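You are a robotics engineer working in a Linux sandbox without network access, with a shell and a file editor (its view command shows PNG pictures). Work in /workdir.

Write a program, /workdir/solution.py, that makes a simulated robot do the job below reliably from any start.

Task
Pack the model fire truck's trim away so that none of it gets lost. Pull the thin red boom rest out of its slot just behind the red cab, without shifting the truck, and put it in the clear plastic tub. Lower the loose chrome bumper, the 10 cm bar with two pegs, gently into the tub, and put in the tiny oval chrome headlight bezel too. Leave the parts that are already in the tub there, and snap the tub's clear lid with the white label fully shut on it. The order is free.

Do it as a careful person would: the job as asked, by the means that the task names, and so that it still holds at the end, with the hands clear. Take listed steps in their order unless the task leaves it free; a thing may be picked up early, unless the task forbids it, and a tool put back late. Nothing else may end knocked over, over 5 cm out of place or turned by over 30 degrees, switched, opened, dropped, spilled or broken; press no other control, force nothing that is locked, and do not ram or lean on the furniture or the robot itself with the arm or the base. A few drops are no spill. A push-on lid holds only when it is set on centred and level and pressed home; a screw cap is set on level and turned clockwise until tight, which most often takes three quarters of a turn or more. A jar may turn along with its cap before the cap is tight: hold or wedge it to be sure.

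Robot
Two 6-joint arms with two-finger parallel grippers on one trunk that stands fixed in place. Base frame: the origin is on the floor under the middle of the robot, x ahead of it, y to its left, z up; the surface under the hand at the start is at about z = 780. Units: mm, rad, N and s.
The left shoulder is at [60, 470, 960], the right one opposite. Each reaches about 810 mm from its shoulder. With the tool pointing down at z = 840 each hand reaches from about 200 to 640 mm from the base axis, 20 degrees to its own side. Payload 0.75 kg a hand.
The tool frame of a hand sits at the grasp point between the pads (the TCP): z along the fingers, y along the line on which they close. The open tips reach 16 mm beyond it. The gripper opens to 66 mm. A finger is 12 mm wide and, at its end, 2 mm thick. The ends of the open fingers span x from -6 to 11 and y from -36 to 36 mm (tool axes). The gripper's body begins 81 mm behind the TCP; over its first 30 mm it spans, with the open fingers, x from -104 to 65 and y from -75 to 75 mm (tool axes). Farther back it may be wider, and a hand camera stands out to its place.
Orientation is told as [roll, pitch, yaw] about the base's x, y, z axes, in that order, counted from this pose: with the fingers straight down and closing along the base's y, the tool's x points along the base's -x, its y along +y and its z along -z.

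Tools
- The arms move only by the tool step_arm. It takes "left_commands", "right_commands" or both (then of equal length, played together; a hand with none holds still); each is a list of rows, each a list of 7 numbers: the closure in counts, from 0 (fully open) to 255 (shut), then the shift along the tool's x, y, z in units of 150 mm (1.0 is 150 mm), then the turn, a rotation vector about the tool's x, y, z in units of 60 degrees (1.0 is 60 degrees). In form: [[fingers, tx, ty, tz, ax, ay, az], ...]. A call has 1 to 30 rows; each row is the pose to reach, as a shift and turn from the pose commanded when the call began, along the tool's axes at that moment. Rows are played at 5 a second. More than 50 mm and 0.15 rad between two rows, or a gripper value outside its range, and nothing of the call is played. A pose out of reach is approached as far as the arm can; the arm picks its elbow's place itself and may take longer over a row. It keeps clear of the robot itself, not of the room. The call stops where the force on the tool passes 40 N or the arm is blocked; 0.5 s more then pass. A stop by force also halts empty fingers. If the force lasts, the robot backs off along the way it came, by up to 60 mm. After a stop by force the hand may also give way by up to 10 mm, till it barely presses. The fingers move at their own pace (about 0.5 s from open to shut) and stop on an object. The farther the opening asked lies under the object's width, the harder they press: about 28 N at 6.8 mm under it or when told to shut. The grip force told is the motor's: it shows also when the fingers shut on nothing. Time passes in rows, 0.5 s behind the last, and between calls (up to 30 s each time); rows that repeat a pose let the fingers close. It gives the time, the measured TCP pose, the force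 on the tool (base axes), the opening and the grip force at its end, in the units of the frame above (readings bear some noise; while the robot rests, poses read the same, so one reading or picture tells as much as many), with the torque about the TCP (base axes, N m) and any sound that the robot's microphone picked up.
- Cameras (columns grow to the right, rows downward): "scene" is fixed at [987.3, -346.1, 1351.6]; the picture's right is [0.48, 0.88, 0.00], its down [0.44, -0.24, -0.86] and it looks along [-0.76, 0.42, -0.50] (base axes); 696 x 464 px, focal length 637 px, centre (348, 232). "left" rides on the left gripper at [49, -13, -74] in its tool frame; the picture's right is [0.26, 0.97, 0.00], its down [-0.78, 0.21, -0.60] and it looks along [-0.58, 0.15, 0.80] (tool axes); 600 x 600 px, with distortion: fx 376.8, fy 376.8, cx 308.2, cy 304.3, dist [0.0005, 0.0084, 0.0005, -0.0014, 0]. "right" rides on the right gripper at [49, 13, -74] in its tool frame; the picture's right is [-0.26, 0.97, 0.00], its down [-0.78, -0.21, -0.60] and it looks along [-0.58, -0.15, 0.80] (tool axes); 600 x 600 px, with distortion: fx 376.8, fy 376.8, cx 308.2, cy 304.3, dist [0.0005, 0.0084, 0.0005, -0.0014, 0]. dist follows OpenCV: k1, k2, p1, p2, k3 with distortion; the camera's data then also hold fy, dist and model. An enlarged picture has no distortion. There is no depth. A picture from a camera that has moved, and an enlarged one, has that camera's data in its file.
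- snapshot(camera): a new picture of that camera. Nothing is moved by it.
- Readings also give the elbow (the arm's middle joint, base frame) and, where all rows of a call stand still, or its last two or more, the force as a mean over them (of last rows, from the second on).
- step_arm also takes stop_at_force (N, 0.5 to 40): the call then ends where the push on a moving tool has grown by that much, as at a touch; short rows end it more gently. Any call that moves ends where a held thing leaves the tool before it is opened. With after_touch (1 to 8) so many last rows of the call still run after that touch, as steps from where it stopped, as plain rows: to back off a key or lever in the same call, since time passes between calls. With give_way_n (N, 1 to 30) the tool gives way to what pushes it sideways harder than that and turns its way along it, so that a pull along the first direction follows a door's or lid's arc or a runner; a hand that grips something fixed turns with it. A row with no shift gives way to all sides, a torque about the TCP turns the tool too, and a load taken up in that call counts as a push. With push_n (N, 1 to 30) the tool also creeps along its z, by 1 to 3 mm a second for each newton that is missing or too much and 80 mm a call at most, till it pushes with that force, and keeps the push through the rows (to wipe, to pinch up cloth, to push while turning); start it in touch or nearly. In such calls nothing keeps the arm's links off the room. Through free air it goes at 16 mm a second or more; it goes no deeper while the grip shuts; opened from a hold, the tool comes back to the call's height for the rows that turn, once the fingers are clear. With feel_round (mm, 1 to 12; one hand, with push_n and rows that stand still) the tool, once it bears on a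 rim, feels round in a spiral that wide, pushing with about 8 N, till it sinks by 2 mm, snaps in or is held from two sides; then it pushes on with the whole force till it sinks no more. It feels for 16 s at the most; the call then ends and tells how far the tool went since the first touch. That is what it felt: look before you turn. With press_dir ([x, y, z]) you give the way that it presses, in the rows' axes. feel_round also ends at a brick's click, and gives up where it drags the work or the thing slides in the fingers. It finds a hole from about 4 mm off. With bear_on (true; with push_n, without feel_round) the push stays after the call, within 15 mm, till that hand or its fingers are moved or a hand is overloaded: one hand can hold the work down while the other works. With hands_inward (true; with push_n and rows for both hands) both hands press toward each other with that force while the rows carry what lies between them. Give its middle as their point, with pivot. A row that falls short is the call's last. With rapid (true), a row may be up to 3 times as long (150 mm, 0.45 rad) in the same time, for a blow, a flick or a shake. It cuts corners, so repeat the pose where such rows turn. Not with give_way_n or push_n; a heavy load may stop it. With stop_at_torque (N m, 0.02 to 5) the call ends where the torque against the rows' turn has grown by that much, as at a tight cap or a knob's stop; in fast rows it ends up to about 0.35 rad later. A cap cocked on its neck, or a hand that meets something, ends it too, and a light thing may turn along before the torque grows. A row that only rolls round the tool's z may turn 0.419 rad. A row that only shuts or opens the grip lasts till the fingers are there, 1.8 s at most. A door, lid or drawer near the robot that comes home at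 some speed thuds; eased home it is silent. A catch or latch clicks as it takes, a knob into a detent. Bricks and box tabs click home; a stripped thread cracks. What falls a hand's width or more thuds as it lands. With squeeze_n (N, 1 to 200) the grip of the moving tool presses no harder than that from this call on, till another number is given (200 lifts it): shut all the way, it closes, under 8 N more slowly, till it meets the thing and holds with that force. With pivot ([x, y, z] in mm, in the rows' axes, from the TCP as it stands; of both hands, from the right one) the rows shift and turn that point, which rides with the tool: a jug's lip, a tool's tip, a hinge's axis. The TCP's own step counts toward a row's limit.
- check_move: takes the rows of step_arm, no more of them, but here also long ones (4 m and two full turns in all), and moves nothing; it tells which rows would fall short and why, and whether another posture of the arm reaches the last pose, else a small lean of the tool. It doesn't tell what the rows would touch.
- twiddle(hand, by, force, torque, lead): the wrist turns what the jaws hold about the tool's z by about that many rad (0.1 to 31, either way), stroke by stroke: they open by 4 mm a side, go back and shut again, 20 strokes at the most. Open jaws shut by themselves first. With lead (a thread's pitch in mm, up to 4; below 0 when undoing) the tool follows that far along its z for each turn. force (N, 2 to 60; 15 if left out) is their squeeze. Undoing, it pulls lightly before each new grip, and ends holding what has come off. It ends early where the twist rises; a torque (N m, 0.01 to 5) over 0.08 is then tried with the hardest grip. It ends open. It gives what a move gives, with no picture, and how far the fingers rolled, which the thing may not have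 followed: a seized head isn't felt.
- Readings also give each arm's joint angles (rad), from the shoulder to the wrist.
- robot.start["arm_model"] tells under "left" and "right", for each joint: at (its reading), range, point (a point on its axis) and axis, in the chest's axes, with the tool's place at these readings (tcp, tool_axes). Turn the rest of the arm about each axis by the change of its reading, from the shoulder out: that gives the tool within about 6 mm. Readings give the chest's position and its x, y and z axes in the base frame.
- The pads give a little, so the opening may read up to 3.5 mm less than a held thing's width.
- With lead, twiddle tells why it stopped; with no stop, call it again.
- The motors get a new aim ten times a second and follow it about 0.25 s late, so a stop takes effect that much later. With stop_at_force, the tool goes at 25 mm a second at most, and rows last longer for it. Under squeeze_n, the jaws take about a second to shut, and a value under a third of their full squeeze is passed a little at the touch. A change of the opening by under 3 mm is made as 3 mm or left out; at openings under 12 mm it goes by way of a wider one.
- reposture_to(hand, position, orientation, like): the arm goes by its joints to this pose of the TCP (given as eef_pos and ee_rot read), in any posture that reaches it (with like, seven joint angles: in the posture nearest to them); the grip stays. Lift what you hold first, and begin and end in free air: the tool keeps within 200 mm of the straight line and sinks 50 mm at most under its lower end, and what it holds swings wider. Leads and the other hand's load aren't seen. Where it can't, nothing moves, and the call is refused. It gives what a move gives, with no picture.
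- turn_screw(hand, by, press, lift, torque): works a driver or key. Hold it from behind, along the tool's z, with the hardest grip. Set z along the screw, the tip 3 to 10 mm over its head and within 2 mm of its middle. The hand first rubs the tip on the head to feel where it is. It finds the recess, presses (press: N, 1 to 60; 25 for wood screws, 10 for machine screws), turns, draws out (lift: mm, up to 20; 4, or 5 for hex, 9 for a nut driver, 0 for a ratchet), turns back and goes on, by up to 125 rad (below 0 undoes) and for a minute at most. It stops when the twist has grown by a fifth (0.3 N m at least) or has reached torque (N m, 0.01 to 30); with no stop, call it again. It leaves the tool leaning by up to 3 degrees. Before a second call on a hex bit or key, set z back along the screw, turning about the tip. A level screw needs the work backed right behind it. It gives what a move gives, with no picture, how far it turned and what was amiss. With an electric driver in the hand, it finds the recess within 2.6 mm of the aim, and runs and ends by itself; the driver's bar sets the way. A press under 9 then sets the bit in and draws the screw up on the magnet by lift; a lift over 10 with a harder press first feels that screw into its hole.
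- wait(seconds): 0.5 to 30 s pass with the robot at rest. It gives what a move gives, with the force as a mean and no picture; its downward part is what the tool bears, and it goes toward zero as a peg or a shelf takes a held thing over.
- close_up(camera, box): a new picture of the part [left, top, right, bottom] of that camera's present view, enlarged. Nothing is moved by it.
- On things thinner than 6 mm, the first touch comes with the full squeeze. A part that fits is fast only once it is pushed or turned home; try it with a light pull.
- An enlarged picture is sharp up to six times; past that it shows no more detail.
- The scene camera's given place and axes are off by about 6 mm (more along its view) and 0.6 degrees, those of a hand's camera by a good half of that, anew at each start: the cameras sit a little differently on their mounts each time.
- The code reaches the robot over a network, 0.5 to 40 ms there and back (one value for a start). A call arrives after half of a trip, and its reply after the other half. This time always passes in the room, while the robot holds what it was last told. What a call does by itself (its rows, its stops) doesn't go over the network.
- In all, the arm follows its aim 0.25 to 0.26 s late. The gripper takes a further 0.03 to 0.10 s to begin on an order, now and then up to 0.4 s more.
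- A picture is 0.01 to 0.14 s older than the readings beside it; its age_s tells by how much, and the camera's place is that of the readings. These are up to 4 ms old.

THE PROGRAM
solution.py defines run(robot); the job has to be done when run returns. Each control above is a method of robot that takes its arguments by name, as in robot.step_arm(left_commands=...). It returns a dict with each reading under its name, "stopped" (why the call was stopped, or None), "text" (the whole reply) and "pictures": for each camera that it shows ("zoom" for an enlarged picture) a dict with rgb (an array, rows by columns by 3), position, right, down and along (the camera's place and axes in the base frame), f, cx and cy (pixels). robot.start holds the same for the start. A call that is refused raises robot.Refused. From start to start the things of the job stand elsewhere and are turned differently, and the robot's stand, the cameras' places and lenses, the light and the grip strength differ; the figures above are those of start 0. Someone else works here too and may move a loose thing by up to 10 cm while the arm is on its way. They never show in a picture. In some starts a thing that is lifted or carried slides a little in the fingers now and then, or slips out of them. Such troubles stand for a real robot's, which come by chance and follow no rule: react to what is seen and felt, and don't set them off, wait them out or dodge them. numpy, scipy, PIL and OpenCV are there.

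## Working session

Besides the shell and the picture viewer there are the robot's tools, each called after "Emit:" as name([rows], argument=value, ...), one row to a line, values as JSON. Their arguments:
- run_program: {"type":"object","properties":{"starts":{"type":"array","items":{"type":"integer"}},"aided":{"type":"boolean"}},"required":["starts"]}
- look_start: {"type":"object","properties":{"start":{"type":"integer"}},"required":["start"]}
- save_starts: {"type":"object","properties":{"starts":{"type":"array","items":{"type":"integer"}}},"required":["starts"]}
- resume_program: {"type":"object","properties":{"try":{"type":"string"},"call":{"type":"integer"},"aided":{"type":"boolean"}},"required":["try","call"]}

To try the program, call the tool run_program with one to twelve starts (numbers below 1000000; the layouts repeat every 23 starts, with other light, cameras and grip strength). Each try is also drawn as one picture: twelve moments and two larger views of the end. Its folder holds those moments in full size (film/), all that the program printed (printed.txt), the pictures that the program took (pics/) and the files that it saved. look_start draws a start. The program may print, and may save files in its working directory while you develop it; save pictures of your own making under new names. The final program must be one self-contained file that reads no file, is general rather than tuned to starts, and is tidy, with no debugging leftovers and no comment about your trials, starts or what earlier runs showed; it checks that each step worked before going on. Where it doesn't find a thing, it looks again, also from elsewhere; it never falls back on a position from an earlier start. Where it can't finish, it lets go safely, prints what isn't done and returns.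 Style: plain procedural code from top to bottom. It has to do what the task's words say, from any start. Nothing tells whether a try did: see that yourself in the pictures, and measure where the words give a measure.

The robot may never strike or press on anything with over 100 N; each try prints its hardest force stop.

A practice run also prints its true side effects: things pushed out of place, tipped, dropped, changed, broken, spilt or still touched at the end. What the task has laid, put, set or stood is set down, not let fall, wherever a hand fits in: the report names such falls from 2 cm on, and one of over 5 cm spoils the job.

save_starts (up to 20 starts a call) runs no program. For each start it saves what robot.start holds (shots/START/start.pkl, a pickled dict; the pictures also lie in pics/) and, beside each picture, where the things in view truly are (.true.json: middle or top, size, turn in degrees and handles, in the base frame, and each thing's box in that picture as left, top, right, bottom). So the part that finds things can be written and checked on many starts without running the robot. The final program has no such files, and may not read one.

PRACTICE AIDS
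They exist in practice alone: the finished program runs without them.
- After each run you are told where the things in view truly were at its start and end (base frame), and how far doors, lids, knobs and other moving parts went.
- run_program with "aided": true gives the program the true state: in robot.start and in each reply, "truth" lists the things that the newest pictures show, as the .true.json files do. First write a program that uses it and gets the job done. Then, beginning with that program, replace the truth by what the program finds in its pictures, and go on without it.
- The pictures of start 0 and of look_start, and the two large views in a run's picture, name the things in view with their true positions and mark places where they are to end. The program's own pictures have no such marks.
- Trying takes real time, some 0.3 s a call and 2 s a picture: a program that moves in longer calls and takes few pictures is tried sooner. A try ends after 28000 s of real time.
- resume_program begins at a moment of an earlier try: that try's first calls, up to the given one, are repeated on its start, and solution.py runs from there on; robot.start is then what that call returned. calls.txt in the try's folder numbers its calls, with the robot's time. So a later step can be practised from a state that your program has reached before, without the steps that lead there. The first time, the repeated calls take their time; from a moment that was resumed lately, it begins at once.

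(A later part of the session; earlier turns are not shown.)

```bash
cd /workdir; cat src/80_parts.py src/90_main.py
```

```text
# ---------------------------------------------------------------- packing the parts

SLOT_TILT, PLATE = 47 * DEG, 3.0
STRIP_END = 26.3                # from the bumper's middle, as the hand that holds it sees it
ROLLED_OVER = 12.0              # how much lower a part hangs when it has rolled over in the fingers


def holding(arm):
    """Whether the load still keeps the fingers apart; once they have shut, it is given up."""
    if arm.opening < 1.0:
        arm.load = None
    return arm.load is not None


def take(arm, name, place, width):
    """Shuts the fingers on a thing of about this width. Tells whether they hold it."""
    set_fingers(arm, 0.0, rows=6)
    if 0.45 * width < arm.opening < width + 4:
        arm.load = load_of(name, tool_now(arm), place, arm.opening)
    return holding(arm)


def let_go(arm, opening):
    """Opens the fingers a little and draws them straight up."""
    set_fingers(arm, opening)
    arm.load = None
    now = tool_now(arm)
    move(arm, shifted(now, 12 * UP), step=4, rest=0, free=False)
    move(arm, shifted(now, max(30.0, TABLE + HOVER + 10 - apply(now, PADS)[2]) * UP), step=15)


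def best_grasp(world, name, place):
    """The grasp that best suits both the picking up and the setting down in the tub; or None."""
    plans = []
    arms = arms_for(world, world.places["tub"][:3, 3])
    for (far, arm), (rank, grip) in product(enumerate(arms), enumerate(GRIPS[name])):
        for plan in sorted(grasps(world, arm, name, place, grip), key=lambda each: each.cost)[:4]:
            plan.cost += 20 * far + 9 * min(rank, 1)
            plans.append(plan)
    best = None
    for plan in sorted(plans, key=lambda each: each.cost):
        if not best or plan.cost < best.cost:
            spot = resting_place(world, plan.arm, load_of(name, plan.tool, place, plan.grip.width))
            plan.cost += spot[0] if spot else 100
            best = plan if not best or plan.cost < best.cost else best
    return best


def grip_lying(world, name, place):
    """Grips a part that lies at about this place, after a last look. Gives the arm that holds it, or None."""
    for _ in range(4):
        plan = best_grasp(world, name, place)
        if not plan:
            return None
        view = look_from(world, plan.arm, hover_over(plan.tool))
        seen = confirm(world, view, name, place[:3, 3], (110, 110))
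        if seen is None:
            return None
        arm, grip, planned = plan.arm, plan.grip, place
        turn = wrap(yaw_of(seen) - yaw_of(planned), LOOKS[name].turn)
        place = world.last_seen = flat_pose(*seen[:2, 3], yaw_of(planned) + turn)
        if np.linalg.norm(place[:2, 3] - planned[:2, 3]) < 4 and abs(turn) < 10 * DEG:
            set_fingers(arm, grip.opening)
            tool = place @ inverse(planned) @ plan.tool
            if arrive(arm, shifted(tool, 1.5 * UP), plan.way, tries=2, short=4.0):
                nudge(arm, (fingers_off(arm, tool)[2] + grip.depth - 2) * UP, step=2)
                if take(arm, name, place, grip.width):
                    arm.load.held[1, 3] = 0.0
                    return arm
            let_go(arm, grip.opening)
    return None


def slot_grasp(slot):
    """The tool pose that pinches the boom rest's near horn, slanting in from the front with the camera on top."""
    rotation = slot[:3, :3] @ rot_y(-SLOT_TILT) @ TOOL_DOWN @ rot_z(np.pi)
    return pose(rotation, apply(slot, (-13.5, 0, HORN_TOP - 5)) - rotation @ PADS)


def see_slot(world, slot, back, up):
    """Looks along the boom rest from this far behind and above its grip. Gives the arm, and its pose or None."""
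    arm = arms_for(world, slot[:3, 3])[0]
    tool = slot_grasp(slot)
    tool = shifted(tool, up * UP - back * slot[:3, 0] - arm.mount[1, 3] * tool[:3, 1])
    view = look_from(world, arm, tool)
    return arm, confirm(world, view, "boom rest in its slot", slot[:3, 3], (90, 130), np.arange(-30, 31, 5) * DEG)


def find_truck(world):
    """Notes where the boom rest stands on the truck, which is beside the cab's red roof. Tells whether it does."""
    for sweep in (None, *SURVEYS[1:]):
        if sweep:
            survey(world, *sweep)
        score, cab = max((matches(view, "cab", np.r_[650, view.camera[1, 3], TABLE], (130, 300), [0.0])[0]
                          for view in world.views), key=lambda match: match[0])
        for side in (-60, 60) if score > LOOKS["cab"].sure else ():
            slot = see_slot(world, shifted(cab, (18, side, 0)), 40, 90)[1]
            if slot is not None and 35 < np.linalg.norm(slot[:2, 3] - cab[:2, 3]) < 120:
                world.truck = slot
                return True
    return False


def grip_in_slot(world):
    """Pinches the boom rest where it stands, after a last look. Gives the arm that holds it, or None."""
    for _ in range(3):
        planned = world.truck
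        arm, slot = see_slot(world, planned, 35, 50)
        if slot is None:
            return None
        world.truck = slot
        if np.linalg.norm(slot[:2, 3] - planned[:2, 3]) < 4:
            set_fingers(arm, 14.0)
            tool = slot_grasp(slot)
            upright = slot @ pose(rot_x(np.pi / 2), (0, PLATE / 2, HORN_TOP - 18.2))
            way = unit(0.6 * slot[:3, 0] - 0.8 * UP)
            if arrive(arm, tool, way, tries=2) and take(arm, "boom rest", upright, PLATE):
                return arm
            let_go(arm, 14.0)
    return None


def carrying_height(arm, tool):
    """The TCP's height at which the load, held like this, passes over the tub."""
    lowest = apply(tool @ arm.load.held, hull_of(arm.load.name))[:, 2].min()
    return TABLE + HOVER + tool[2, 3] - lowest


def lift_off_table(world, arm, hull):
    """Slowly raises the load, which these points enclose, by a little and takes it out from under the tub's rim."""
    start, tub = tool_now(arm), world.places["tub"]
    points = apply(start, np.vstack([apply(arm.load.held, hull), hand_points(arm.opening)[:4]]))
    depths = depth_inside(TUB_RIM, apply(inverse(tub), points))
    aside = unit((points[depths.argmax()] - tub[:3, 3]) * (1, 1, 0)) * np.clip(depths.max() + 18, 0, 25)
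    move(arm, shifted(start, 10 * UP), shifted(start, 12 * UP + aside), step=4, rest=0, free=False)


def lift_clear(world, arm):
    """Lifts a part off the table, or straight out of its slot and away from the truck. Tells whether it is held."""
    start = tool_now(arm)
    if start[2, 3] < TABLE + HOVER:
        lift_off_table(world, arm, hull_of(arm.load.name))
    else:
        move(arm, shifted(start, 30 * UP), step=2.5, rest=0, free=False)
        if holding(arm):
            move(arm, shifted(start, 42 * UP), shifted(start, 42 * UP - 100 * world.truck[:3, 0]), step=12)
    return holding(arm)


def has_slid(arm):
    """Whether the load has moved in the fingers; if so, its new place is noted.

    A part that has rolled over hangs lower, by a thin edge. A slide along the bumper shows in the tan
    strip on its top: toward the camera, that ends against dark chrome."""
    if arm.opening < 0.6 * arm.load.width:
        arm.load.width, arm.load.held = arm.opening, shifted(arm.load.held, (0, 0, ROLLED_OVER))
        return True
    if arm.load.name != "bumper" or abs(arm.load.held[0, 0]) < 0.7:
        return False
    view, side = snapshot(arm), np.sign(arm.load.held[0, 0])
    along, across = np.meshgrid(np.arange(-24, 52, 0.5), np.linspace(0, 5, 5))
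    points = np.stack([side * along, across, np.full(along.shape, LOOKS["bumper"].face)], -1)
    red = sample(view.rgb[..., 0].astype(np.float32), project(view, apply(tool_now(arm) @ arm.load.held, points)))
    runs = np.lib.stride_tricks.sliding_window_view(np.median(np.log(red + 20), 0), 60)
    contrast = np.nan_to_num(runs[:, :54].min(1) - runs[:, 56:].max(1))
    slide = along[0, contrast.argmax() + 55] - STRIP_END
    if contrast.max() < 0.3 or abs(slide) < 4:
        return False
    arm.load.held = arm.load.held @ flat_pose(side * slide, 0, 0, 0)
    return True


def stow(world, arm):
    """Lifts the load, lowers it to a free spot of the tub's floor and lets go. Tells whether it got there.

    A load that this arm can't bring to the tub is to be put back nearer to it, for the other arm."""
    spot = resting_place(world, arm, arm.load)
    if not lift_clear(world, arm):
        return False
    if not spot:
        way = world.places["tub"][:3, 3] - levelled(arm.load.source)[:3, 3]
        arm.load.source = shifted(arm.load.source, unit(way) * np.clip(np.linalg.norm(way) - 190, 0, 120))
        return False
    for _ in range(5):
        make_way(world, arm)
        if spot and tub_in_place(world):
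            now, tool = tool_now(arm), world.places["tub"] @ spot[1]
            height = max(carrying_height(arm, each) for each in (now, tool))
            up, over = (shifted(each, max(height - each[2, 3], 0) * UP) for each in (now, tool))
            move(arm, up, up, over, step=20, rest=2)
            if holding(arm) and has_slid(arm):
                spot = resting_place(world, arm, arm.load)
                continue
            if holding(arm):
                arrive(arm, shifted(tool, UP), -UP, tries=1)
            if holding(arm) and abs(fingers_off(arm, tool)[2]) < 12 and tub_in_place(world):
                nudge(arm, -2.0 * UP, step=1.0)
                let_go(arm, arm.load.release)
                return True
            move(arm, over, step=12)
        if not (holding(arm) and inspect_tub(world) and holding(arm)):
            return False
        spot = resting_place(world, arm, arm.load)
    return False


def grip_where_seen(world, views, name):
    """Grips a part at one of the places where these pictures seem to show it. Gives the arm, or None."""
    for place in likely_places(world, views, name):
        arm = grip_lying(world, name, place)
        if arm:
            return arm
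    return None


def stray_patch(world, view, name):
    """The pose of the largest patch of the part's colour near its last place and in front of the truck; or None."""
    grid = plan_grid(shifted(world.last_seen, 12 * UP), (120, 120), 1.0)
    shown = ndimage.binary_closing(np.nan_to_num(LOOKS[name].cue(plan_picture(view, grid), 1.0)) > 0.5, iterations=2)
    shown &= lying_free(world, grid) & (grid[..., 0] > NEAREST)
    shown &= apply(inverse(world.truck), grid)[..., 0] < TRUCK_BOX[0, 0]
    labels, count = ndimage.label(ndimage.binary_opening(shown))
    points = max((grid[labels == k] for k in range(1, count + 1)), key=len, default=())
    if len(points) < 80:
        return None
    length = np.linalg.eigh(np.cov(points[:, :2].T))[1][:, 1]
    return flat_pose(*points[:, :2].mean(0), np.arctan2(length[1], length[0]))


def lay_flat(world, place):
    """Sweeps shut fingers across a part that has come to stand on edge or to lean on the tub."""
    for along, side in product((0, 12, -12, 24, -24, 36, -36), (1, -1)):
        stroke = 80 * side * place[:3, 1]
        arm, tool = fingertips_for(world, apply(place, (along, -30 * side, 10)), stroke)
        fingers = np.vstack([apply(shifted(tool, share * stroke), hand_points(0.0)) for share in np.linspace(0, 1, 9)])
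        if np.isfinite(strain(arm, tool)) and clearance(world, fingers) > 1:
            make_way(world, arm)
            travel(arm, shifted(tool, HOVER * UP))
            set_fingers(arm, 0.0)
            move(arm, tool, shifted(tool, stroke), shifted(tool, stroke + HOVER * UP), step=8)
            return


def pick(world, name):
    """Grips the part: where it was last seen, else wherever a new search shows it. Gives the arm, or None."""
    arm = None
    if name == "boom rest":
        arm = grip_in_slot(world)
        if not arm and world.last_seen is None and find_truck(world):
            arm = grip_in_slot(world)
    elif world.last_seen is None:
        arm = grip_where_seen(world, world.first_views, name)
    for turn in (0, 70, -70, 0):
        if not arm and world.last_seen is not None:
            place = world.last_seen[:3, 3]
            view = look_down(world, arms_for(world, place)[0], place, 340, turn * DEG)
            arm = view and grip_where_seen(world, [view], name)
            if view and not arm and name == "bumper":
                arm = grip_where_seen(world, [view], "bumper on its front")
            patch = stray_patch(world, view, name) if view and turn and not arm and name != "bezel" else None
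            if patch is not None:
                lay_flat(world, patch)
    for sweep in SURVEYS:
        if not arm:
            survey(world, *sweep)
            arm = grip_where_seen(world, world.views, name)
    return arm


def pack(world, name):
    """Puts one part into the tub. Tells whether it is then seen there."""
    before, world.last_seen = world.taken, None
    area = sum(cv2.contourArea(shape.astype(np.float32)) for shape in LOOKS[name].shapes)

    def seen_in_tub():
        return inspect_tub(world) and np.sum(world.taken & ~ndimage.binary_dilation(before, iterations=3)) > 50

    for _ in range(6):
        arm = pick(world, name)
        if not arm:
            break
        stowed = stow(world, arm)
        if not (stowed or holding(arm)):
            print(f"The {name} slipped out of the fingers.")
        world.last_seen = levelled(tool_now(arm))
        put_back(world, arm)
        if seen_in_tub() and (stowed or world.taken.sum() - before.sum() > 0.8 * area):
            return True
    return world.last_seen is not None and seen_in_tub()


def put_back(world, arm):
    """Sets a load that is still in the hand down where it came from, or, if that was the truck, on the table."""
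    if holding(arm):
        tool = arm.load.source @ inverse(arm.load.held)
        if tilt_of(arm.load.source) > 45 * DEG:
            tool[:2, 3] = 400, SHOULDER[arm.hand][1]
            tool = shifted(tool, (TABLE - apply(tool @ arm.load.held, hull_of(arm.load.name))[:, 2].min()) * UP)
        make_way(world, arm)
        travel(arm, shifted(tool, RUN_UP * UP), max(tool[2, 3] + RUN_UP, tool_now(arm)[2, 3]), step=20)
        arrive(arm, tool, -UP, tries=1)
        world.last_seen = levelled(tool)
        let_go(arm, arm.load.release)


# ---------------------------------------------------------------- the job

def get_bearings(world):
    """Finds the tub, the lid and the truck, and learns the arms' errors. Tells whether the work can begin."""
    for sweep in SURVEYS:
        survey(world, *sweep)
        if len(world.places) == 2:
            if not calibrate(world):
                return False
            world.first_views = [renewed(view) for view in world.views]
            return find_truck(world) and inspect_tub(world)
    return False


def do_job(world, undone):
    """Packs the parts and shuts the tub, striking each step off the list when it is seen to be done.

    The lid goes on even if a part is missing, so that the others stay safe."""
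    if not get_bearings(world):
        return
    for name in ("bumper", "boom rest", "bezel"):
        if pack(world, name):
            undone.remove(name)
    if shut_tub(world):
        undone.remove("lid")


def run(robot):
    world = SimpleNamespace(robot=robot, arms={hand: new_arm(robot, hand) for hand in SHOULDER}, places={},
                            sightings=[], views=[], first_views=[], last_seen=None, truck=None, taken=None,
                            afar_error=None)
    undone = ["bumper", "boom rest", "bezel", "lid"]
    try:
        do_job(world, undone)
    except (robot.Refused, ValueError, cv2.error) as trouble:
        print("Stopped:", trouble)
    for arm in world.arms.values():
        put_back(world, arm)
        park(arm)
    print("Not done: " + ", ".join(undone) if undone else "The trim is in the tub and the lid is shut.")
```

```bash
cd /workdir; cat src/30_rim.py src/40_move.py
```

```text
# ---------------------------------------------------------------- the clear tub and its lid
# Both show as pale lines on the wood: rounded rectangles of (half length, half width,
# corner radius, height). Their frames lie in their undersides, with x along the length.

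TUB_RIM, TUB_FLOOR = (91.0, 63.1, 49.2, 49.2), (81.9, 54.0, 40.2, 1.0)
LID_PANEL, LID_CREST = (85.1, 57.2, 43.4, 1.0), (88.1, 60.2, 46.5, 7.0)
LABEL = np.array([(-48.9, -43.3), (-45.3, -45.0), (-41.8, -45.1), (-15.1, -40.7), (17.3, -38.3), (25.3, -38.2),
                  (51.5, -40.0), (56.1, -39.7), (59.8, -38.0), (62.0, -35.7), (63.3, -32.7), (63.7, -30.3),
                  (61.7, 11.0), (61.0, 15.4), (59.5, 17.7), (57.9, 19.2), (55.7, 20.2), (53.0, 20.5),
                  (-34.0, 16.5), (-37.2, 16.0), (-40.5, 13.7), (-42.3, 9.7), (-47.7, -18.2), (-52.2, -33.0),
                  (-52.5, -37.0), (-51.5, -40.4)])
HALF_TURN = flat_pose(0, 0, np.pi, 0)


def along_polygon(corners, height, count=160):
    """Evenly spread points on a closed polygon, and their tangents."""
    ring = np.vstack([corners, corners[:1]])
    gone = np.r_[0, np.cumsum(np.linalg.norm(np.diff(ring, axis=0), axis=1))]
    at = np.arange(count) * gone[-1] / count
    before, points, after = (np.c_[np.interp((at + k) % gone[-1], gone, ring[:, 0]),
                                   np.interp((at + k) % gone[-1], gone, ring[:, 1]), np.full(count, height)]
                             for k in (-1, 0, 1))
    return points, unit(after - before)


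def outline(shape, count=160):
    """Evenly spread points on a rounded rectangle, anticlockwise, and their tangents."""
    length, width, radius, height = shape
    turn = (np.arange(4)[:, None] + np.linspace(0, 1, 40)).ravel() * np.pi / 2
    corners = np.repeat([(1, 1), (-1, 1), (-1, -1), (1, -1)], 40, 0) * (length - radius, width - radius)
    return along_polygon(corners + radius * np.c_[np.cos(turn), np.sin(turn)], height, count)


def depth_inside(shape, points):
    """How far points (in the shape's frame) lie inside a rounded rectangle; below 0 outside."""
    beyond = np.abs(points[..., :2]) - (shape[0] - shape[2], shape[1] - shape[2])
    return shape[2] - np.linalg.norm(np.maximum(beyond, 0), axis=-1) - np.minimum(beyond.max(-1), 0)


def paleness(image):
    return np.log(image[..., 2] + 20)


def ring_candidates(view, shape, plane, half, count=3):
    """Poses in this plane at which a ring of this shape best follows the picture's pale lines."""
    grid = plan_grid(plane @ flat_pose(0, 0, 0, shape[3]), half, 1.0)
    pale = paleness(plan_picture(view, grid))
    xx, yy, xy = (ndimage.gaussian_filter(pale, 1.3, order=o, truncate=3.5) for o in ((0, 2), (2, 0), (1, 1)))
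    lines = np.nan_to_num((xx - yy) + 2j * xy) * (np.nan_to_num(xx + yy) < 0)
    lines /= np.hypot(np.abs(lines), 0.02)
    lines = (cv2.GaussianBlur(lines.real, (0, 0), 2.2) + 1j * cv2.GaussianBlur(lines.imag, (0, 0), 2.2))[::2, ::2]
    size = [fft.next_fast_len(n + 52) for n in lines.shape]
    spectrum = fft.fft2(lines.astype(np.complex64), size)
    points, tangents = outline(shape, 240)
    best, best_yaw = np.full(lines.shape, -np.inf), np.zeros(lines.shape)
    for yaw in np.arange(0, 180, 7.5) * DEG:
        heading = np.exp(2j * (np.arctan2(tangents[:, 1], tangents[:, 0]) + yaw))
        for scale in (0.95, 1.0, 1.05):
            cells = np.round(points @ rot_z(yaw).T * scale / 2).astype(int)
            stencil = np.zeros(size, np.complex64)
            np.add.at(stencil, (cells[:, 1], cells[:, 0]), heading)
            score = fft.ifft2(spectrum * np.conj(fft.fft2(stencil))).real[:lines.shape[0], :lines.shape[1]]
            best_yaw[score > best] = yaw
            best = np.maximum(best, score)
    found = []
    for _ in range(count):
        row, column = np.unravel_index(best.argmax(), best.shape)
        found.append(plane @ flat_pose(2 * column - half[0], 2 * row - half[1], best_yaw[row, column], 0))
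        best[max(row - 5, 0):row + 6, max(column - 5, 0):column + 6] = -np.inf
    return found


def pale_line(shape):
    return (*outline(shape), 2, 0.012)


def fit_lines(view, guess, stages, slack):
    """Fits a pose to the picture's lines, from wide searches to narrow ones.

    A stage is (lines, reach in mm), and a line is (points, tangents, order, least strength).
    slack is how far the pose may be from the guess (tilt, turn, sideways, height). Gives the
    pose, the share of each last line that the picture bears out, and the share in view."""
    pale = paleness(clear_of_fingers(view))
    spread = np.array([slack[0], slack[0], slack[1], slack[2], slack[2], slack[3]])
    frame = guess
    for lines, reach in stages:
        per_mm = view.focal[0] / np.linalg.norm(frame[:3, 3] - view.camera[:3, 3])
        width, reach = max(0.9, 0.5 * per_mm), max(1.5, reach * per_mm)
        points, targets, normals, counts = [], [], [], []
        for ring, tangents, order, least in lines:
            pixels, across = across_line(view, frame, ring, tangents)
            found, strength, seen = find_across(pale, pixels, across, reach, order, width)
            good = strength > least
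            points.append(ring[good]), targets.append(found[good]), normals.append(across[good])
            counts.append((good.sum(), seen.sum()))
        points, targets, normals = np.vstack(points), np.vstack(targets), np.vstack(normals)
        if len(points) < 25:
            return SimpleNamespace(pose=guess, support=np.zeros(len(stages[-1][0])), in_view=0.0, information=None)

        def misfit(trial):
            return ((project(view, apply(trial, points)) - targets) * normals).sum(1)

        frame, information = settle_pose(frame, misfit, lambda trial: difference(trial, guess) / spread,
                                         max(0.3, reach / 5))
    close = np.split(np.abs(misfit(frame)) < 0.5 * width + 0.1, np.cumsum([c[0] for c in counts])[:-1])
    return SimpleNamespace(pose=frame, information=information, in_view=np.mean([c[1] for c in counts]) / 160,
                           support=np.array([c.sum() / max(n[1], 40) for c, n in zip(close, counts)]))


LOOSE = (3 * DEG, 10 * DEG, 15.0, 12.0)
ANYHOW = (20 * DEG, 10 * DEG, 15.0, 20.0)
LYING = (0.4 * DEG, 10 * DEG, 15.0, 1.0)
FIXED = (0.2 * DEG, 0.2 * DEG, 0.3, 0.3)


def fit_tub(view, guess, slack=LOOSE, reach=8.0):
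    rim = [pale_line(TUB_RIM)]
    both = rim + [pale_line(TUB_FLOOR)]
    stages = [(rim, reach), (rim, reach / 2), (rim, 2.0), (both, 3.0), (both, 1.5), (both, 1.0)]
    return fit_lines(view, guess, stages, slack)


def fit_lid(view, guess, slack=LOOSE, reach=10.0):
    label = [(*along_polygon(LABEL, 1.0), 1, 0.04)]
    both = label + [pale_line(LID_PANEL)]
    stages = [(label, reach), (label, reach / 2), (label, 2.5), (label, 1.5), (both, 2.0), (both, 1.3), (both, 1.0)]
    return fit_lines(view, guess, stages, slack)


# ---------------------------------------------------------------- moving

# Friction makes each joint trail its aim by this much, against the way it last went.
FRICTION = np.array([2.0, 19.0, 7.0, 1.2, 3.5, 3.5]) * 1e-3
STIFFNESS = np.array([43.0, 265.0, 227.0, 10.4, 37.0, 10.4]) * 1e3     # N mm per rad
RUN_UP = 34.0
SMALL_TURN = np.array([0.7, 1.5, 2.5, 2.0, 2.0, 3.0]) * 1e-3


def new_arm(robot, hand):
    arm = SimpleNamespace(robot=robot, hand=hand, mount=nominal_mount(hand), mount_known=False,
                          errors=np.zeros(9), way=np.zeros(6), grip=0.0, load=None, snaps=0)
    take_readings(arm, robot.start)
    arm.aim = forward_kinematics(hand, arm.q)
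    return arm


def take_readings(arm, reply):
    turn = Rotation.from_euler("xyz", reply[arm.hand + "_ee_rot"]).as_matrix()
    arm.q = inverse_kinematics(arm.hand, pose(turn @ TOOL_DOWN, reply[arm.hand + "_eef_pos"]))
    arm.opening = float(reply[arm.hand + "_grip_width"])


def tool_now(arm):
    return true_tool(arm, arm.q)


def aim_for(arm, q, way):
    """The aim that holds the joints at q when each has come this way (-1 to 1)."""
    sag = np.array([0.0, 3 - 17 * np.sin(q[1] + ELBOW_OFFSET), 0.0, 0.0, 0.0, 0.0]) * 1e-3
    return forward_kinematics(arm.hand, q + sag + way * FRICTION)


def play(arm, aims):
    """Sends the arm's aim through these poses in one call. Gives the reason for a stop, if any."""
    rows = []
    for aim in aims:
        step = inverse(arm.aim) @ aim
        rows.append([arm.grip, *(step[:3, 3] / 150).tolist(), *(vector_of(step[:3, :3]) / (60 * DEG)).tolist()])
    reply = arm.robot.step_arm(**{arm.hand + "_commands": rows})
    take_readings(arm, reply)
    arm.snaps += any(line.startswith("heard") and "snap" in line for line in reply["text"].splitlines())
    arm.aim = aims[-1]
    if reply["stopped"]:
        arm.way = np.zeros(6)
        arm.aim = aim_for(arm, arm.q, arm.way)
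    return reply["stopped"]


def joint_path(arm, q, goal, step):
    """Joint readings from q along a straight line of the TCP; the wrist rolls the way its range allows."""
    start, last = true_tool(arm, q), joints_for(arm, goal)
    shift = goal[:3, 3] - start[:3, 3]
    count = int(np.ceil(max(np.linalg.norm(shift) / step, np.abs(last - q).max() / (step / 250), 1)))
    path = []
    for share in np.arange(1, count + 1) / count:
        pointing = unit((1 - share) * start[:3, 2] + share * goal[:3, 2])
        across = unit(np.cross((1, 0, 0) if abs(pointing[0]) < 0.8 else (0, 1, 0), pointing))
        between = pose(np.c_[np.cross(across, pointing), across, pointing], start[:3, 3] + share * shift)
        path.append(np.r_[joints_for(arm, between)[:5], q[5] + share * (last[5] - q[5])])
    return path


def follow(arm, path, step, rest):
    """Takes the joints through these readings, leading each by its friction. Gives the reason for a stop, if any."""
    aims = [arm.aim]
    for turn, q in zip(np.diff([arm.q, *path], axis=0), path):
        arm.way = np.clip(arm.way + turn / SMALL_TURN, -1, 1)
        last = aims[-1]
        change = difference(aim_for(arm, q, arm.way), last)
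        pieces = int(max(np.linalg.norm(change[:3]) / 0.14, np.linalg.norm(change[3:]) / min(47, step + 5))) + 1
        aims += [nudged(last, change * k / pieces) for k in range(1, pieces + 1)]
    aims = aims[1:] + aims[-1:] * rest
    for first in range(0, len(aims), 21):
        stopped = play(arm, aims[first:first + 21])
        if stopped:
            return stopped
    return None


def move(arm, *goals, step=35.0, rest=1, free=True):
    """Moves the TCP straight through true poses at `step` mm a row. Gives the reason for a stop, if any.

    A stretched arm that its own friction has stopped goes on. After a move that ends in free air,
    the readings tell anew where the arm's aim lies."""
    path, last_run = [arm.q], np.zeros(6)
    for goal in goals:
        path += joint_path(arm, path[-1], goal, step)
    for turn in np.diff(path, axis=0):
        last_run = np.where(last_run * turn > 0, last_run, 0) + turn
    for _ in range(4):
        stopped = follow(arm, path[1:], step, rest)
        if not (stopped and "force" in stopped and span_of(arm, arm.q) > 580):
            break
        path = path[np.linalg.norm(np.array(path[:-1]) - arm.q, axis=1).argmin():]
    if free and not stopped:
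        lead = inverse_kinematics(arm.hand, arm.aim) - inverse_kinematics(arm.hand, aim_for(arm, arm.q, 0))
        arm.way = np.where(np.abs(last_run) > 4 * SMALL_TURN, arm.way, np.clip(lead / FRICTION, -1, 1))
        arm.aim = aim_for(arm, arm.q, arm.way)
    return stopped


def outward_and_down(arm, goal):
    """A way in on which waist, shoulder and elbow all keep turning, so that none of them sticks."""
    return rot_z(bearing(arm, goal[:3, 3])) @ unit(np.array([0.62, 0.16, -0.77]))


def fingers_off(arm, goal):
    return apply(goal, PADS) - apply(tool_now(arm), PADS)


def nudge(arm, shift, step=5.0, rest=2):
    """Shifts the aim as it stands, which keeps the lag of a move that goes on the same way."""
    count = int(np.linalg.norm(shift) / step) + 1
    return play(arm, [shifted(arm.aim, shift * min(k / count, 1)) for k in range(1, count + rest + 1)])


def arrive(arm, goal, way=None, within=1.2, tries=3, short=0.0):
    """Brings the fingertips to a pose in ever shorter steps. Tells whether they came near enough.

    A surface may hold them up by `short` mm."""
    way = outward_and_down(arm, goal) if way is None else way
    for _ in range(tries):
        if (move(arm, shifted(goal, -RUN_UP * way), step=25) or move(arm, shifted(goal, -20 * way), step=5, rest=2)
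                or any(nudge(arm, share * fingers_off(arm, goal)) for share in (0.45, 0.55, 1.0))):
            return False
        off = fingers_off(arm, goal)
        miss = np.linalg.norm(off + np.clip(-off[2], 0, short) * UP)
        if miss < within:
            break
    return bool(miss < within + 1.5)


def bear_down(arm, q, force, rows=4):
    """Leans the fingertips straight down on what they touch at q, by loading each joint for that force alone."""
    def height(joints):
        return apply(forward_kinematics(arm.hand, joints), PADS)[2]

    levers = np.array([height(q + turn) - height(q) for turn in 1e-4 * np.eye(6)]) / 1e-4
    turns = -force * levers / STIFFNESS
    arm.way = np.clip(turns / (4 * SMALL_TURN), -1, 1)
    start = arm.aim
    change = difference(aim_for(arm, q + turns, arm.way), start)
    return play(arm, [nudged(start, change * min(k / rows, 1)) for k in range(1, rows + 3)])


def set_fingers(arm, opening, rows=4):
    arm.grip = float(np.clip(255 * (1 - opening / FULL_OPENING), 0, 255))
    play(arm, [arm.aim] * rows)


def travel(arm, goal, height=CRUISING, step=35.0):
    """Goes to a pose by way of this height, unless it is close by. Gives the reason for a stop, if any."""
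    now = tool_now(arm)
    far = np.linalg.norm(goal[:2, 3] - now[:2, 3]) > 25 or np.linalg.norm(difference(goal, now)[:3]) > 25 * DEG
    over = [drawn_in(arm, shifted(end, (height - end[2, 3]) * UP))
            for end in (now, goal) if far and end[2, 3] < height - 5]
    return move(arm, *over, goal, step=step, rest=2)


def park(arm):
    """Takes the hand out of the other's way; with something in it, no higher than it has to."""
    height = CRUISING - 30 if arm.load else 1020
    travel(arm, pose(TOOL_DOWN, (330, SHOULDER[arm.hand][1], height)), min(height, CRUISING))


def snapshot(arm):
    view = view_of(arm, arm.robot.snapshot(camera=arm.hand)["pictures"][arm.hand])
    if not arm.mount_known and arm.opening > FULL_OPENING - 2:
        arm.mount_known = calibrate_mount(view)
    return view


def box_round(view, point, half):
    """The part of a picture that shows what lies within `half` mm of a point."""
    shape = np.array(view.rgb.shape[1::-1])
    size = np.clip(half * view.focal[0] / apply(inverse(view.camera), point)[2], 50, 0.47 * shape.min())
    middle = np.clip(project(view, point), size, shape - size)
    return [int(round(edge)) for edge in (*(middle - size), *(middle + size))]


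def close_up(view, point, half):
    """An enlarged picture of a point's surroundings, by the same hand at the same place."""
    arm = view.arm
    return view_of(arm, arm.robot.close_up(camera=arm.hand, box=box_round(view, point, half))["pictures"]["zoom"])


def from_afar(robot, point, half):
    """An enlarged picture of a point's surroundings by the fixed camera."""
    part = box_round(plain_view(robot.start["pictures"]["scene"]), point, half)
    return plain_view(robot.close_up(camera="scene", box=part)["pictures"]["zoom"])


def tool_at(tip, yaw, lean=0.0, toward=0.0):
    """The tool pose with the fingertips at `tip`, closing across `yaw`, and pointing `lean` off straight down."""
    rotation = rot_z(toward) @ rot_y(-lean) @ rot_z(yaw - toward) @ TOOL_DOWN
    return pose(rotation, tip - rotation @ PADS)


def tool_looking_at(arm, target, distance, yaw, slant, pixel=(0.0, -0.3)):
    """The tool pose whose camera sees the target from that far, slanted from straight down.

    The target shows at `pixel` (in focal lengths from the centre), clear of the fingers."""
    sight = arm.mount[:3, :3] @ unit(np.array([*pixel, 1.0]))
    rotation = rot_z(yaw) @ rot_y(np.arctan2(-sight[0], sight[2]) - slant) @ TOOL_DOWN
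    return pose(rotation, target - rotation @ (arm.mount[:3, 3] + distance * sight))


def bearing(arm, point):
    return np.arctan2(*(point[:2] - SHOULDER[arm.hand][:2])[::-1])


def viewpoint(arm, target, distance, yaw=0.0, slant=15 * DEG, lowest=CRUISING - TIP):
    """A pose within reach, with the whole hand above `lowest`, that shows the target about as wished; or None."""
    wishes = [(abs(turn) / 40 + abs(lean) / 15 + farther / 40, turn * DEG, lean * DEG, farther)
              for turn in range(-180, 180, 20) for lean in (-10, 0, 10, 20, 30) for farther in (0, 25, 50, 90)]
    for _, turn, lean, farther in sorted(wishes):
        tool = tool_looking_at(arm, target, distance + farther, yaw + turn, slant + lean)
        if (tool[0, 3] > NEAREST and tool[2, 2] < -0.75 and reachable(arm, tool, 580)
                and apply(tool, hand_points(FULL_OPENING))[:, 2].min() > lowest):
            return tool
    return None
```

```bash
cd /workdir; cat src/85_lid.py; cat dev/drop.py dev/rimdrop.py; cat dev/trace.py | head -60; cat dev/devlog.py | head -60
```

```text
# ---------------------------------------------------------------- the lid
# Heights of the lid's underside over the table: perched on the rim, and pressed home.

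LID_LOOSE, LID_HOME = 48.3, 44.3
LID_RIM, RIM_WIDTH = 61.5, 7.6
LID_EDGE = (94.0, 66.0, 52.0, 0.0)
CORNERS = np.array([(x, y, 0.0) for x in (-75, 75) for y in (-50, 50)])


def pinches():
    """The ways to pinch one of the rim's long sides, each as (cost, tool pose in the lid's frame)."""
    for side, along, lean, yaw in product((1, -1), (0, 18, -18, 36, -36), (0, 8, -8, 15, -15, 22, -22), (0.0, np.pi)):
        tip = np.array([along, side * LID_RIM, 2 + 5 * abs(np.sin(lean * DEG))])
        yield abs(along) / 18 + abs(lean) / 7, tool_at(tip, yaw, lean * DEG)


def seat_for(world, arm, held):
    """The lid's pose over the tub, turned the way that suits the arm better, and the strain of setting it there."""
    seats = [world.places["tub"] @ turn for turn in (np.eye(4), HALF_TURN)]
    strains = [strain(arm, shifted(seat, LID_LOOSE * UP) @ inverse(held)) for seat in seats]
    return seats[np.argmin(strains)], min(strains)


def best_pinch(world):
    """The arm and the tool pose in the lid's frame that suit both lifting the lid and setting it on; or None."""
    lid, hand, options = world.places["lid"], hand_points(24.0), []
    for arm, (cost, pinch) in product(world.arms.values(), pinches()):
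        tool = lid @ pinch
        cost += strain(arm, tool) + 2 * seat_for(world, arm, inverse(pinch))[1]
        cost += 3 * max(TABLE - apply(tool, hand)[:, 2].min(), 0)
        if np.isfinite(cost) and lid[2, 3] < TABLE + 8:
            way = outward_and_down(arm, tool)
            path = np.vstack([apply(shifted(tool, -back * way), hand) for back in (0, 17, RUN_UP)])
            cost += 3 * max(6 - clearance(world, path), 0)
        options.append((cost, arm, pinch))
    cost, arm, pinch = min(options, key=lambda option: option[0])
    return (arm, pinch) if cost < 40 else None


def grip_lid(world):
    """Pinches the lid by its rim, after a last look. Gives the arm that holds it, or None."""
    for _ in range(3):
        plan = best_pinch(world)
        if not plan:
            return None
        arm, pinch = plan
        planned = world.places["lid"]
        tool = planned @ pinch
        view = look_from(world, arm, shifted(tool, (HOVER + 14) * UP + 10 * tool[:3, 0] * (1, 1, 0)))
        fit = fit_lid(view, planned, LYING, 4.0)
        if fit.support.min() < 0.5:
            return None
        lid = world.places["lid"] = fit.pose
        if np.linalg.norm(lid[:2, 3] - planned[:2, 3]) < 5:
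            set_fingers(arm, 24.0)
            if arrive(arm, lid @ pinch, tries=2) and take(arm, "lid", lid, RIM_WIDTH):
                return arm
            let_go(arm, 24.0)
    return None


def watch_tub(world, arm):
    """Brings this hand's camera to see the tub at a slant from its own side, clear of the other hand's work."""
    target = world.places["tub"][:3, 3] + 30 * UP
    tool = viewpoint(arm, target, 310, -np.sign(SHOULDER[arm.hand][1]) * 80 * DEG, 45 * DEG)
    if tool is None:
        return False
    travel(arm, tool)
    if arm.opening < FULL_OPENING - 2:
        set_fingers(arm, FULL_OPENING)
    return True


def see_lid(view, guess):
    """The lid's pose near this guess, or None if the picture doesn't show it there."""
    fit = fit_lid(view, fit_lid(view, guess).pose, reach=3.0)
    return fit.pose if fit.support.min() > 0.4 else None


def corners_off(seat, lid, height):
    """How far each of the lid's corners lies from where it would at this height over its seat."""
    return apply(inverse(seat) @ lid, CORNERS) - CORNERS - height * UP


def carry_lid(world, arm):
    """Lifts the lid and brings it over the tub. Tells whether it is then held there."""
    held = arm.load.held
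    seat, effort = seat_for(world, arm, held)
    if not np.isfinite(effort):
        return False
    if (tool_now(arm) @ held)[2, 3] < TABLE + HOVER:
        lift_off_table(world, arm, outline(LID_EDGE)[0])
        now = tool_now(arm)
        if holding(arm):
            move(arm, shifted(now, (TABLE + HOVER + 6 - (now @ held)[2, 3]) * UP), step=12)
    if holding(arm):
        move(arm, shifted(seat, (HOVER + 6) * UP) @ inverse(held), step=20, rest=2)
    return holding(arm)


def set_lid_on(world, arm):
    """Lays the lid on the tub's rim, steered by the other hand's camera. Tells whether it did."""
    watcher = world.arms[OTHER[arm.hand]]
    for _ in range(6):
        if not (holding(arm) and carry_lid(world, arm) and watch_tub(world, watcher)):
            return False
        view = snapshot(watcher)
        lid = see_lid(view, tool_now(arm) @ arm.load.held)
        if lid is not None:
            arm.load.held = inverse(tool_now(arm)) @ lid
        if not refit_ring(world, view, "tub"):
            if not find_ring(world, watcher, "tub"):
                return False
            park(watcher)
            continue
        seat = seat_for(world, arm, arm.load.held)[0]
        if lid is None or np.abs(corners_off(seat, lid, HOVER + 6)).max() > 12:
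            watch_tub(world, watcher)
            continue
        arrive(arm, shifted(seat, (LID_LOOSE + 1.5) * UP) @ inverse(arm.load.held), tries=1)
        view = snapshot(watcher)
        lid = see_lid(view, tool_now(arm) @ arm.load.held) if holding(arm) else None
        if (lid is not None and np.abs(corners_off(seat, lid, LID_LOOSE)[:, :2]).max() < 2.2
                and fit_tub(view, seat, FIXED, 2.0).support.max() > 0.35):
            nudge(arm, -3.0 * UP, step=1.5)
            let_go(arm, arm.load.release)
            world.places["lid"] = lid
            return True
    return False


def lid_on_tub(world):
    """The heights of the lid's corners over their home, as a hand sees them; None unless it lies on the tub."""
    for watcher in arms_for(world, world.places["lid"][:3, 3])[::-1]:
        make_way(world, watcher)
        lid = see_lid(snapshot(watcher), world.places["lid"]) if watch_tub(world, watcher) else None
        if lid is not None:
            world.places["lid"] = lid
            heights = apply(lid, CORNERS)[:, 2] - TABLE - LID_HOME
            return heights if -3 < heights.min() and heights.max() < 11 else None
    return None


def centre_lid(world):
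    """Pushes a lid that is perched on the rim toward its low side, where it drops in."""
    lid = world.places["lid"]
    low = unit(lid[:3, 2] * (1, 1, 0))
    edge = apply(lid, outline(LID_EDGE)[0])
    run_up = 60 * UP - RUN_UP * low
    arm, tool = fingertips_for(world, edge[np.argmin(unit(edge - lid[:3, 3]) @ low)] - 6 * UP - 3 * low, run_up)
    make_way(world, arm)
    travel(arm, shifted(tool, run_up))
    set_fingers(arm, 0.0)
    arrive(arm, tool, low, tries=1)
    move(arm, shifted(tool, -12 * low), shifted(tool, 60 * UP - 12 * low), step=10)


def press_lid(world):
    """Presses on the lid's middle with shut fingers, harder and harder. Tells whether it was heard to snap."""
    arm, tool = fingertips_for(world, world.places["lid"][:3, 3] + 1.5 * UP, 30 * UP)
    snaps = arm.snaps
    make_way(world, arm)
    travel(arm, shifted(tool, 50 * UP))
    set_fingers(arm, 0.0)
    if arrive(arm, shifted(tool, 2 * UP), within=2.0, tries=1):
        move(arm, shifted(tool, -2 * UP), step=2, free=False)
        touch = arm.q
        for force in range(4, 40, 3):
            if bear_down(arm, touch, force) or arm.snaps > snaps:
                break
        bear_down(arm, arm.q, 1.0)
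    move(arm, shifted(tool_now(arm), 60 * UP), step=10)
    return arm.snaps > snaps


def snap_shut(world):
    """Centres the lid that lies on the tub and presses it home. Tells whether it snapped and then lies level."""
    for _ in range(3):
        heights = lid_on_tub(world)
        for _ in range(2):
            if heights is not None and np.ptp(heights) > 1.8:
                centre_lid(world)
                heights = lid_on_tub(world)
        if heights is None or heights.max() > 5.5:
            return False
        if press_lid(world):
            heights = lid_on_tub(world)
            return heights is not None and heights.max() < 3.5
    return False


def shut_tub(world):
    """Sets the lid on and presses it home. Tells whether it is seen to be shut."""
    for _ in range(6):
        if not find_ring(world, arms_for(world, world.places["lid"][:3, 3])[0], "lid"):
            return False
        arm = grip_lid(world)
        if arm:
            held = arm.load.held
            set_on = set_lid_on(world, arm)
            if not (set_on or holding(arm)):
                print("The lid slipped out of the fingers.")
            put_back(world, arm)
            if not set_on:
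                world.places["lid"] = levelled(tool_now(arm) @ held)
            elif snap_shut(world):
                return True
    return False


# ---- forced drops (development only)
PENDING={'bumper':1,'boom rest':1,'bezel':1,'lid':1}; RNG=[None]; GONE={}
_play=play
def play(arm,aims,**k):
    if RNG[0] is None: RNG[0]=np.random.default_rng(int(abs(arm.robot.start['left_eef_pos'][0]*10+arm.robot.start['left_wrist_force'][0]*1e3)))
    if arm.load and PENDING.get(arm.load.name):
        name=arm.load.name; src=arm.load.source[:2,3]; total=np.linalg.norm(WORLD[0].places['tub'][:2,3]-src)
        lo,hi={'boom rest':(75,total-80),'lid':(5,total*.9)}.get(name,(0.5*(total-70),total-65))
        at=GONE.setdefault(name,RNG[0].uniform(lo,max(hi,lo+1)))
        d=np.array([np.linalg.norm((a@arm.load.held)[:2,3]-src) for a in aims])
        if d.max()>at:
            PENDING[name]-=1; n=int(np.argmax(d>at))+1
            _play(arm,aims[:n],**k); arm.grip=255*(1-(arm.load.width+9)/66); _play(arm,[arm.aim]*4); arm.grip=255.0; _play(arm,[arm.aim]*4)
            out('   !! DROPPED',name,tip(arm)); return 'dropped'
    return _play(arm,aims,**k)


# ---- the harness lets go of the bumper near the rim (development only)
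PENDING={'bumper':3}; RNG=[None]; AT=[None]; BAND=(-14,40)
_play=play
def play(arm,aims,**k):
    if RNG[0] is None: RNG[0]=np.random.default_rng(int(abs(arm.robot.start['left_eef_pos'][0]*10+arm.robot.start['left_wrist_force'][0]*1e3)))
    if arm.load and arm.load.name.startswith('bumper') and PENDING['bumper']:
        if AT[0] is None: AT[0]=RNG[0].uniform(*BAND)
        off=tool_now(arm)[:3,3]-arm.aim[:3,3]
        P=np.array([(a@arm.load.held)[:3,3]+off for a in aims]); d=-depth_inside(TUB_RIM,apply(inverse(WORLD[0].places['tub']),P))
        hit=(d<AT[0])&(P[:,2]>TABLE+55)
        if hit.any():
            PENDING['bumper']-=1; n=int(np.argmax(hit))+1; aims=list(aims[:n])
            if n>1 and d[n-2]>AT[0]: aims[-1]=shifted(aims[-1],(aims[-2][:3,3]-aims[-1][:3,3])*(AT[0]-d[n-1])/(d[n-2]-d[n-1]))
            _play(arm,aims+aims[-1:],**k); arm.grip=255*(1-(arm.load.width+9)/66); _play(arm,[arm.aim]*4); arm.grip=255.0; _play(arm,[arm.aim]*4)
            out('   !! DROPPED at %.0f'%AT[0]); AT[0]=None; DROPPED[0]=True; return 'dropped'
    return _play(arm,aims,**k)
DROPPED=[False]
_put_back=put_back
def put_back(world,arm):
    _put_back(world,arm)
    if DROPPED[0] and RECORD:
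        DROPPED[0]=False; inspect_tub(world); keep('dropped',truth=dict(TRUTH))
RECORD=True
def do_job(world,undone):
    if get_bearings(world) and pack(world,'bumper'): undone.remove('bumper')
    inspect_tub(world); keep('dropped',truth=dict(TRUTH))


# ---- tracing (development only)
import functools
SPY=[None]; WORLD=[None]; DEPTH=[0]
def brief(x):
    if isinstance(x,np.ndarray):
        if x.shape==(4,4): return '<%.1f %.1f %.1f y%.1f t%.1f>'%(*x[:3,3],yaw_of(x)/DEG,min(tilt_of(x),np.pi-tilt_of(x))/DEG)
        return str(np.round(x,1)) if x.size<8 else 'arr'
    if isinstance(x,SimpleNamespace): return getattr(x,'hand',None) or ('view' if hasattr(x,'rgb') else '%s c%.1f w%.0f %s %s'%(x.arm.hand,x.cost,x.grip.width,brief(x.tool),brief(x.way)) if hasattr(x,'way') else '' if hasattr(x,'places') else 'fit%s %.2f'%(np.round(x.support,2),x.in_view) if hasattr(x,'support') else 'ns')
    if isinstance(x,(tuple,list)): return '('+' '.join(brief(y) for y in x[:4])+')'
    if isinstance(x,(float,np.floating)): return '%.2f'%x
    return str(x)
def out(*a): LINES.append('%4d %5.0fs '%(SPY[0].n,SPY[0].t)+' '*DEPTH[0]+' '.join(str(x) for x in a))
LINES=[]
def traced(name,after=None,args=True):
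    f=globals()[name]
    def g(*a,**k):
        if a and hasattr(a[0],'places'): WORLD[0]=a[0]
        old=TAG[0]; TAG[0]=name if name in TAGGED else old; DEPTH[0]+=1
        try: r=f(*a,**k)
        finally: DEPTH[0]-=1; TAG[0]=old
        out(name,' '.join(brief(x) for x in a) if args else '','->',brief(r),after(r,*a) if after else '')
        return r
    globals()[name]=g
TAGGED={'survey','calibrate','find_ring','inspect_tub','grip_lying','grip_in_slot','find_truck','stow','grip_lid','set_lid_on','lid_on_tub','pick'}
def tip(arm): return 'tip %s open %.1f F %s'%(np.round(apply(tool_now(arm),PADS),1),arm.opening,np.round(arm.force))
for n in('survey','calibrate','find_ring','find_truck','likely_places','confirm','match_closely','best_grasp','grip_lying','grip_in_slot','stow','pick','pack','best_pinch','grip_lid','set_lid_on','lid_on_tub','press_lid','centre_lid','snap_shut','tub_in_place','stray_patch','lay_flat','carry_lid','tub_off_from_afar','shut_tub','lift_clear'): traced(n)
traced('refit_ring',lambda r,w,v,n:brief(w.places[n]))
traced('inspect_tub',lambda r,w:(brief(w.afar_error),int(w.taken.sum()) if w.taken is not None else '',keep('taken',taken=w.taken,tub=w.places['tub'])))
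traced('take',lambda r,a,*x:tip(a)); traced('let_go',lambda r,a,*x:tip(a))
traced('arrive',lambda r,a,g,*x:'off %s F %s'%(np.round(fingers_off(a,g),1),np.round(a.force)))
traced('has_slid',lambda r,a:tip(a))
traced('bear_down',lambda r,a,*x:tip(a))
traced('see_lid',lambda r,*x:brief(inverse(WORLD[0].places['tub'])@r) if r is not None else '')
_from_afar=from_afar
def from_afar(*a):
    v=_from_afar(*a); keep('afar',rgb=v.rgb,plain={k:x for k,x in vars(v).items() if k not in('shade','rgb')},tub=WORLD[0].places['tub'],mark=WORLD[0].afar_error); return v
_fit_tub=fit_tub
def fit_tub(view,guess,slack=LOOSE,reach=8.0):
    r=_fit_tub(view,guess,slack,reach)
    if slack is FIXED and r.support.min()<0.7: out('tub there?',brief(r))
    return r
WATCH=('chrome bumper','headlight bezel','boom rest','parts tub','tub lid','model fire truck')
class Spy2:
    def __init__(s,r): s.r=r; s.start=r.start; s.Refused=r.Refused; TRUTH.update(truth_of(r.start)); s.n=0; s.t=0; SPY[0]=s
    def __getattr__(s,k):
        f=getattr(s.r,k)
        def g(**kw):
            x=f(**kw); s.n+=1
            if isinstance(x,dict):
                s.t=x.get('time_s',s.t)
                for n,t in truth_of(x).items():
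                    o=TRUTH.get(n)
                    if n in WATCH and k!='step_arm' and o and (np.abs(np.subtract(o['centre'],t['centre'])).max()>1.5 or abs(o['yaw']-t['yaw'])>2): out('   TRUTH',n,t['centre'],t['yaw'],t['tilt']); TRUTH[n]=t
                    elif not o: TRUTH[n]=t
                if k=='step_arm':
                    extra=[l for l in x['text'].split('\n') if any(w in l.lower() for w in('sound','reach','click','thud','short','slid','heard'))]
                    if x['stopped'] or extra: out('   !! stopped',x['stopped'],extra)
            return x


import pickle,time
np.set_printoptions(precision=1,suppress=True,linewidth=200)
LOG=[]
def keep(tag,**kw): LOG.append(dict(tag=tag,**kw))
def keep_view(tag,v,**kw):
    keep(tag,view={k:x for k,x in vars(v).items() if k not in('arm','shade')},hand=v.arm.hand,mount=v.arm.mount.copy(),errors=v.arm.errors.copy(),**kw)
def dump(): pickle.dump(LOG,open('log.pkl','wb'))
def truth_of(reply):
    return {t['name']:t for t in reply.get('truth',[])}
def truth_pose(t,z=TABLE,quarter=np.pi/2): return flat_pose(t['centre'][0],t['centre'][1],t['yaw']*DEG+quarter,z)
def err6(a,b): return difference(a,b)*np.r_[[1/DEG]*3,1,1,1]
def xyy(f): return np.r_[f[:3,3],yaw_of(f)/DEG]
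TAG=['']; TRUTH={}
_view_of=view_of
def view_of(arm,picture):
    v=_view_of(arm,picture); keep_view(TAG[0],v,n=len(LOG)); return v
class Spy:
    def __init__(s,r): s.r=r; s.start=r.start; s.Refused=r.Refused; TRUTH.update(truth_of(r.start)); s.n=0
    def __getattr__(s,k):
        f=getattr(s.r,k)
        def g(**kw):
            x=f(**kw); s.n+=1
            if isinstance(x,dict):
                TRUTH.update(truth_of(x))
                if k=='step_arm':
                    extra=[l for l in x['text'].split('\n') if any(w in l.lower() for w in('sound','reach','click','thud','short','slid','heard'))]
                    if x['stopped'] or extra: print('   [call',s.n,'stopped',x['stopped'],extra,']')
            return x
        return g
def new_world(robot): return SimpleNamespace(robot=robot,arms={h:new_arm(robot,h) for h in SHOULDER},places={},sightings=[])
def state(w):
    return dict(places=w.places,arms={h:{k:v for k,v in vars(a).items() if k not in('robot','reply')} for h,a in w.arms.items()},truth=dict(TRUTH))
def save_state(w,name='state.pkl'): pickle.dump(state(w),open(name,'wb'))
def restore(robot,path):
    w=new_world(robot); s=pickle.load(open(path,'rb')); w.places=s['places']
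    for k,v in s['truth'].items(): TRUTH.setdefault(k,v)
    for h,a in w.arms.items(): vars(a).update(s['arms'][h])
    return w
def scene_zoom(robot,P,half):
    p=robot.start['pictures'].get('scene') or SCENE[0]
    d=np.array(P)-p['position']; z=d@np.array(p['along']); u=p['cx']+p['f']*(d@np.array(p['right']))/z; v=p['cy']+p['f']*(d@np.array(p['down']))/z
    s=half*p['f']/z; u=np.clip(u,s*1.5,696-s*1.5); v=np.clip(v,s,464-s)
    keep('scene',rgb=robot.close_up(camera='scene',box=[int(u-s*1.5),int(v-s),int(u+s*1.5),int(v+s)])['pictures']['zoom']['rgb'])
SCENE=[dict(position=np.array([987.3,-346.1,1351.6]),right=[0.48,0.88,0],down=[.44,-.24,-.86],along=[-.76,.42,-.5],f=637,cx=348,cy=232)]
def show(*names):
    for n in names: t=TRUTH.get(n); print('     truth',n,t and (t['centre'],t['yaw'],t['tilt'],t['foot_top_z']))
def rd(arm,s=''): print(s,'tip',apply(tool_now(arm),PADS),'F',arm.force,'open',arm.opening,'grip',arm.reply[arm.hand+'_grasp_force'])
def resume_world(robot,path):
    S=[e for e in pickle.load(open(f'/workdir/runs/{path}/log.pkl','rb')) if e['tag']=='state'][-1]
    w=new_world(robot); w.places=dict(S['places']); w.last_seen={}; w.views=[]; w.truck=flat_pose(638,53+S['truth']['boom rest']['centre'][1]*0,0); w.taken=None
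    for k,v in S['truth'].items(): TRUTH.setdefault(k,v)
    for h,a in w.arms.items():
        s=S['arms'][h]; a.errors,a.mount,a.mount_known=s['errors'],s['mount'],True
        a.grip=255*(1-a.opening/66) if a.opening>20 else 255.0
    return w
_take_readings=take_readings
def take_readings(arm,reply):
    _take_readings(arm,reply); arm.force=np.array(reply[arm.hand+"_wrist_force"],float); arm.reply=reply
```

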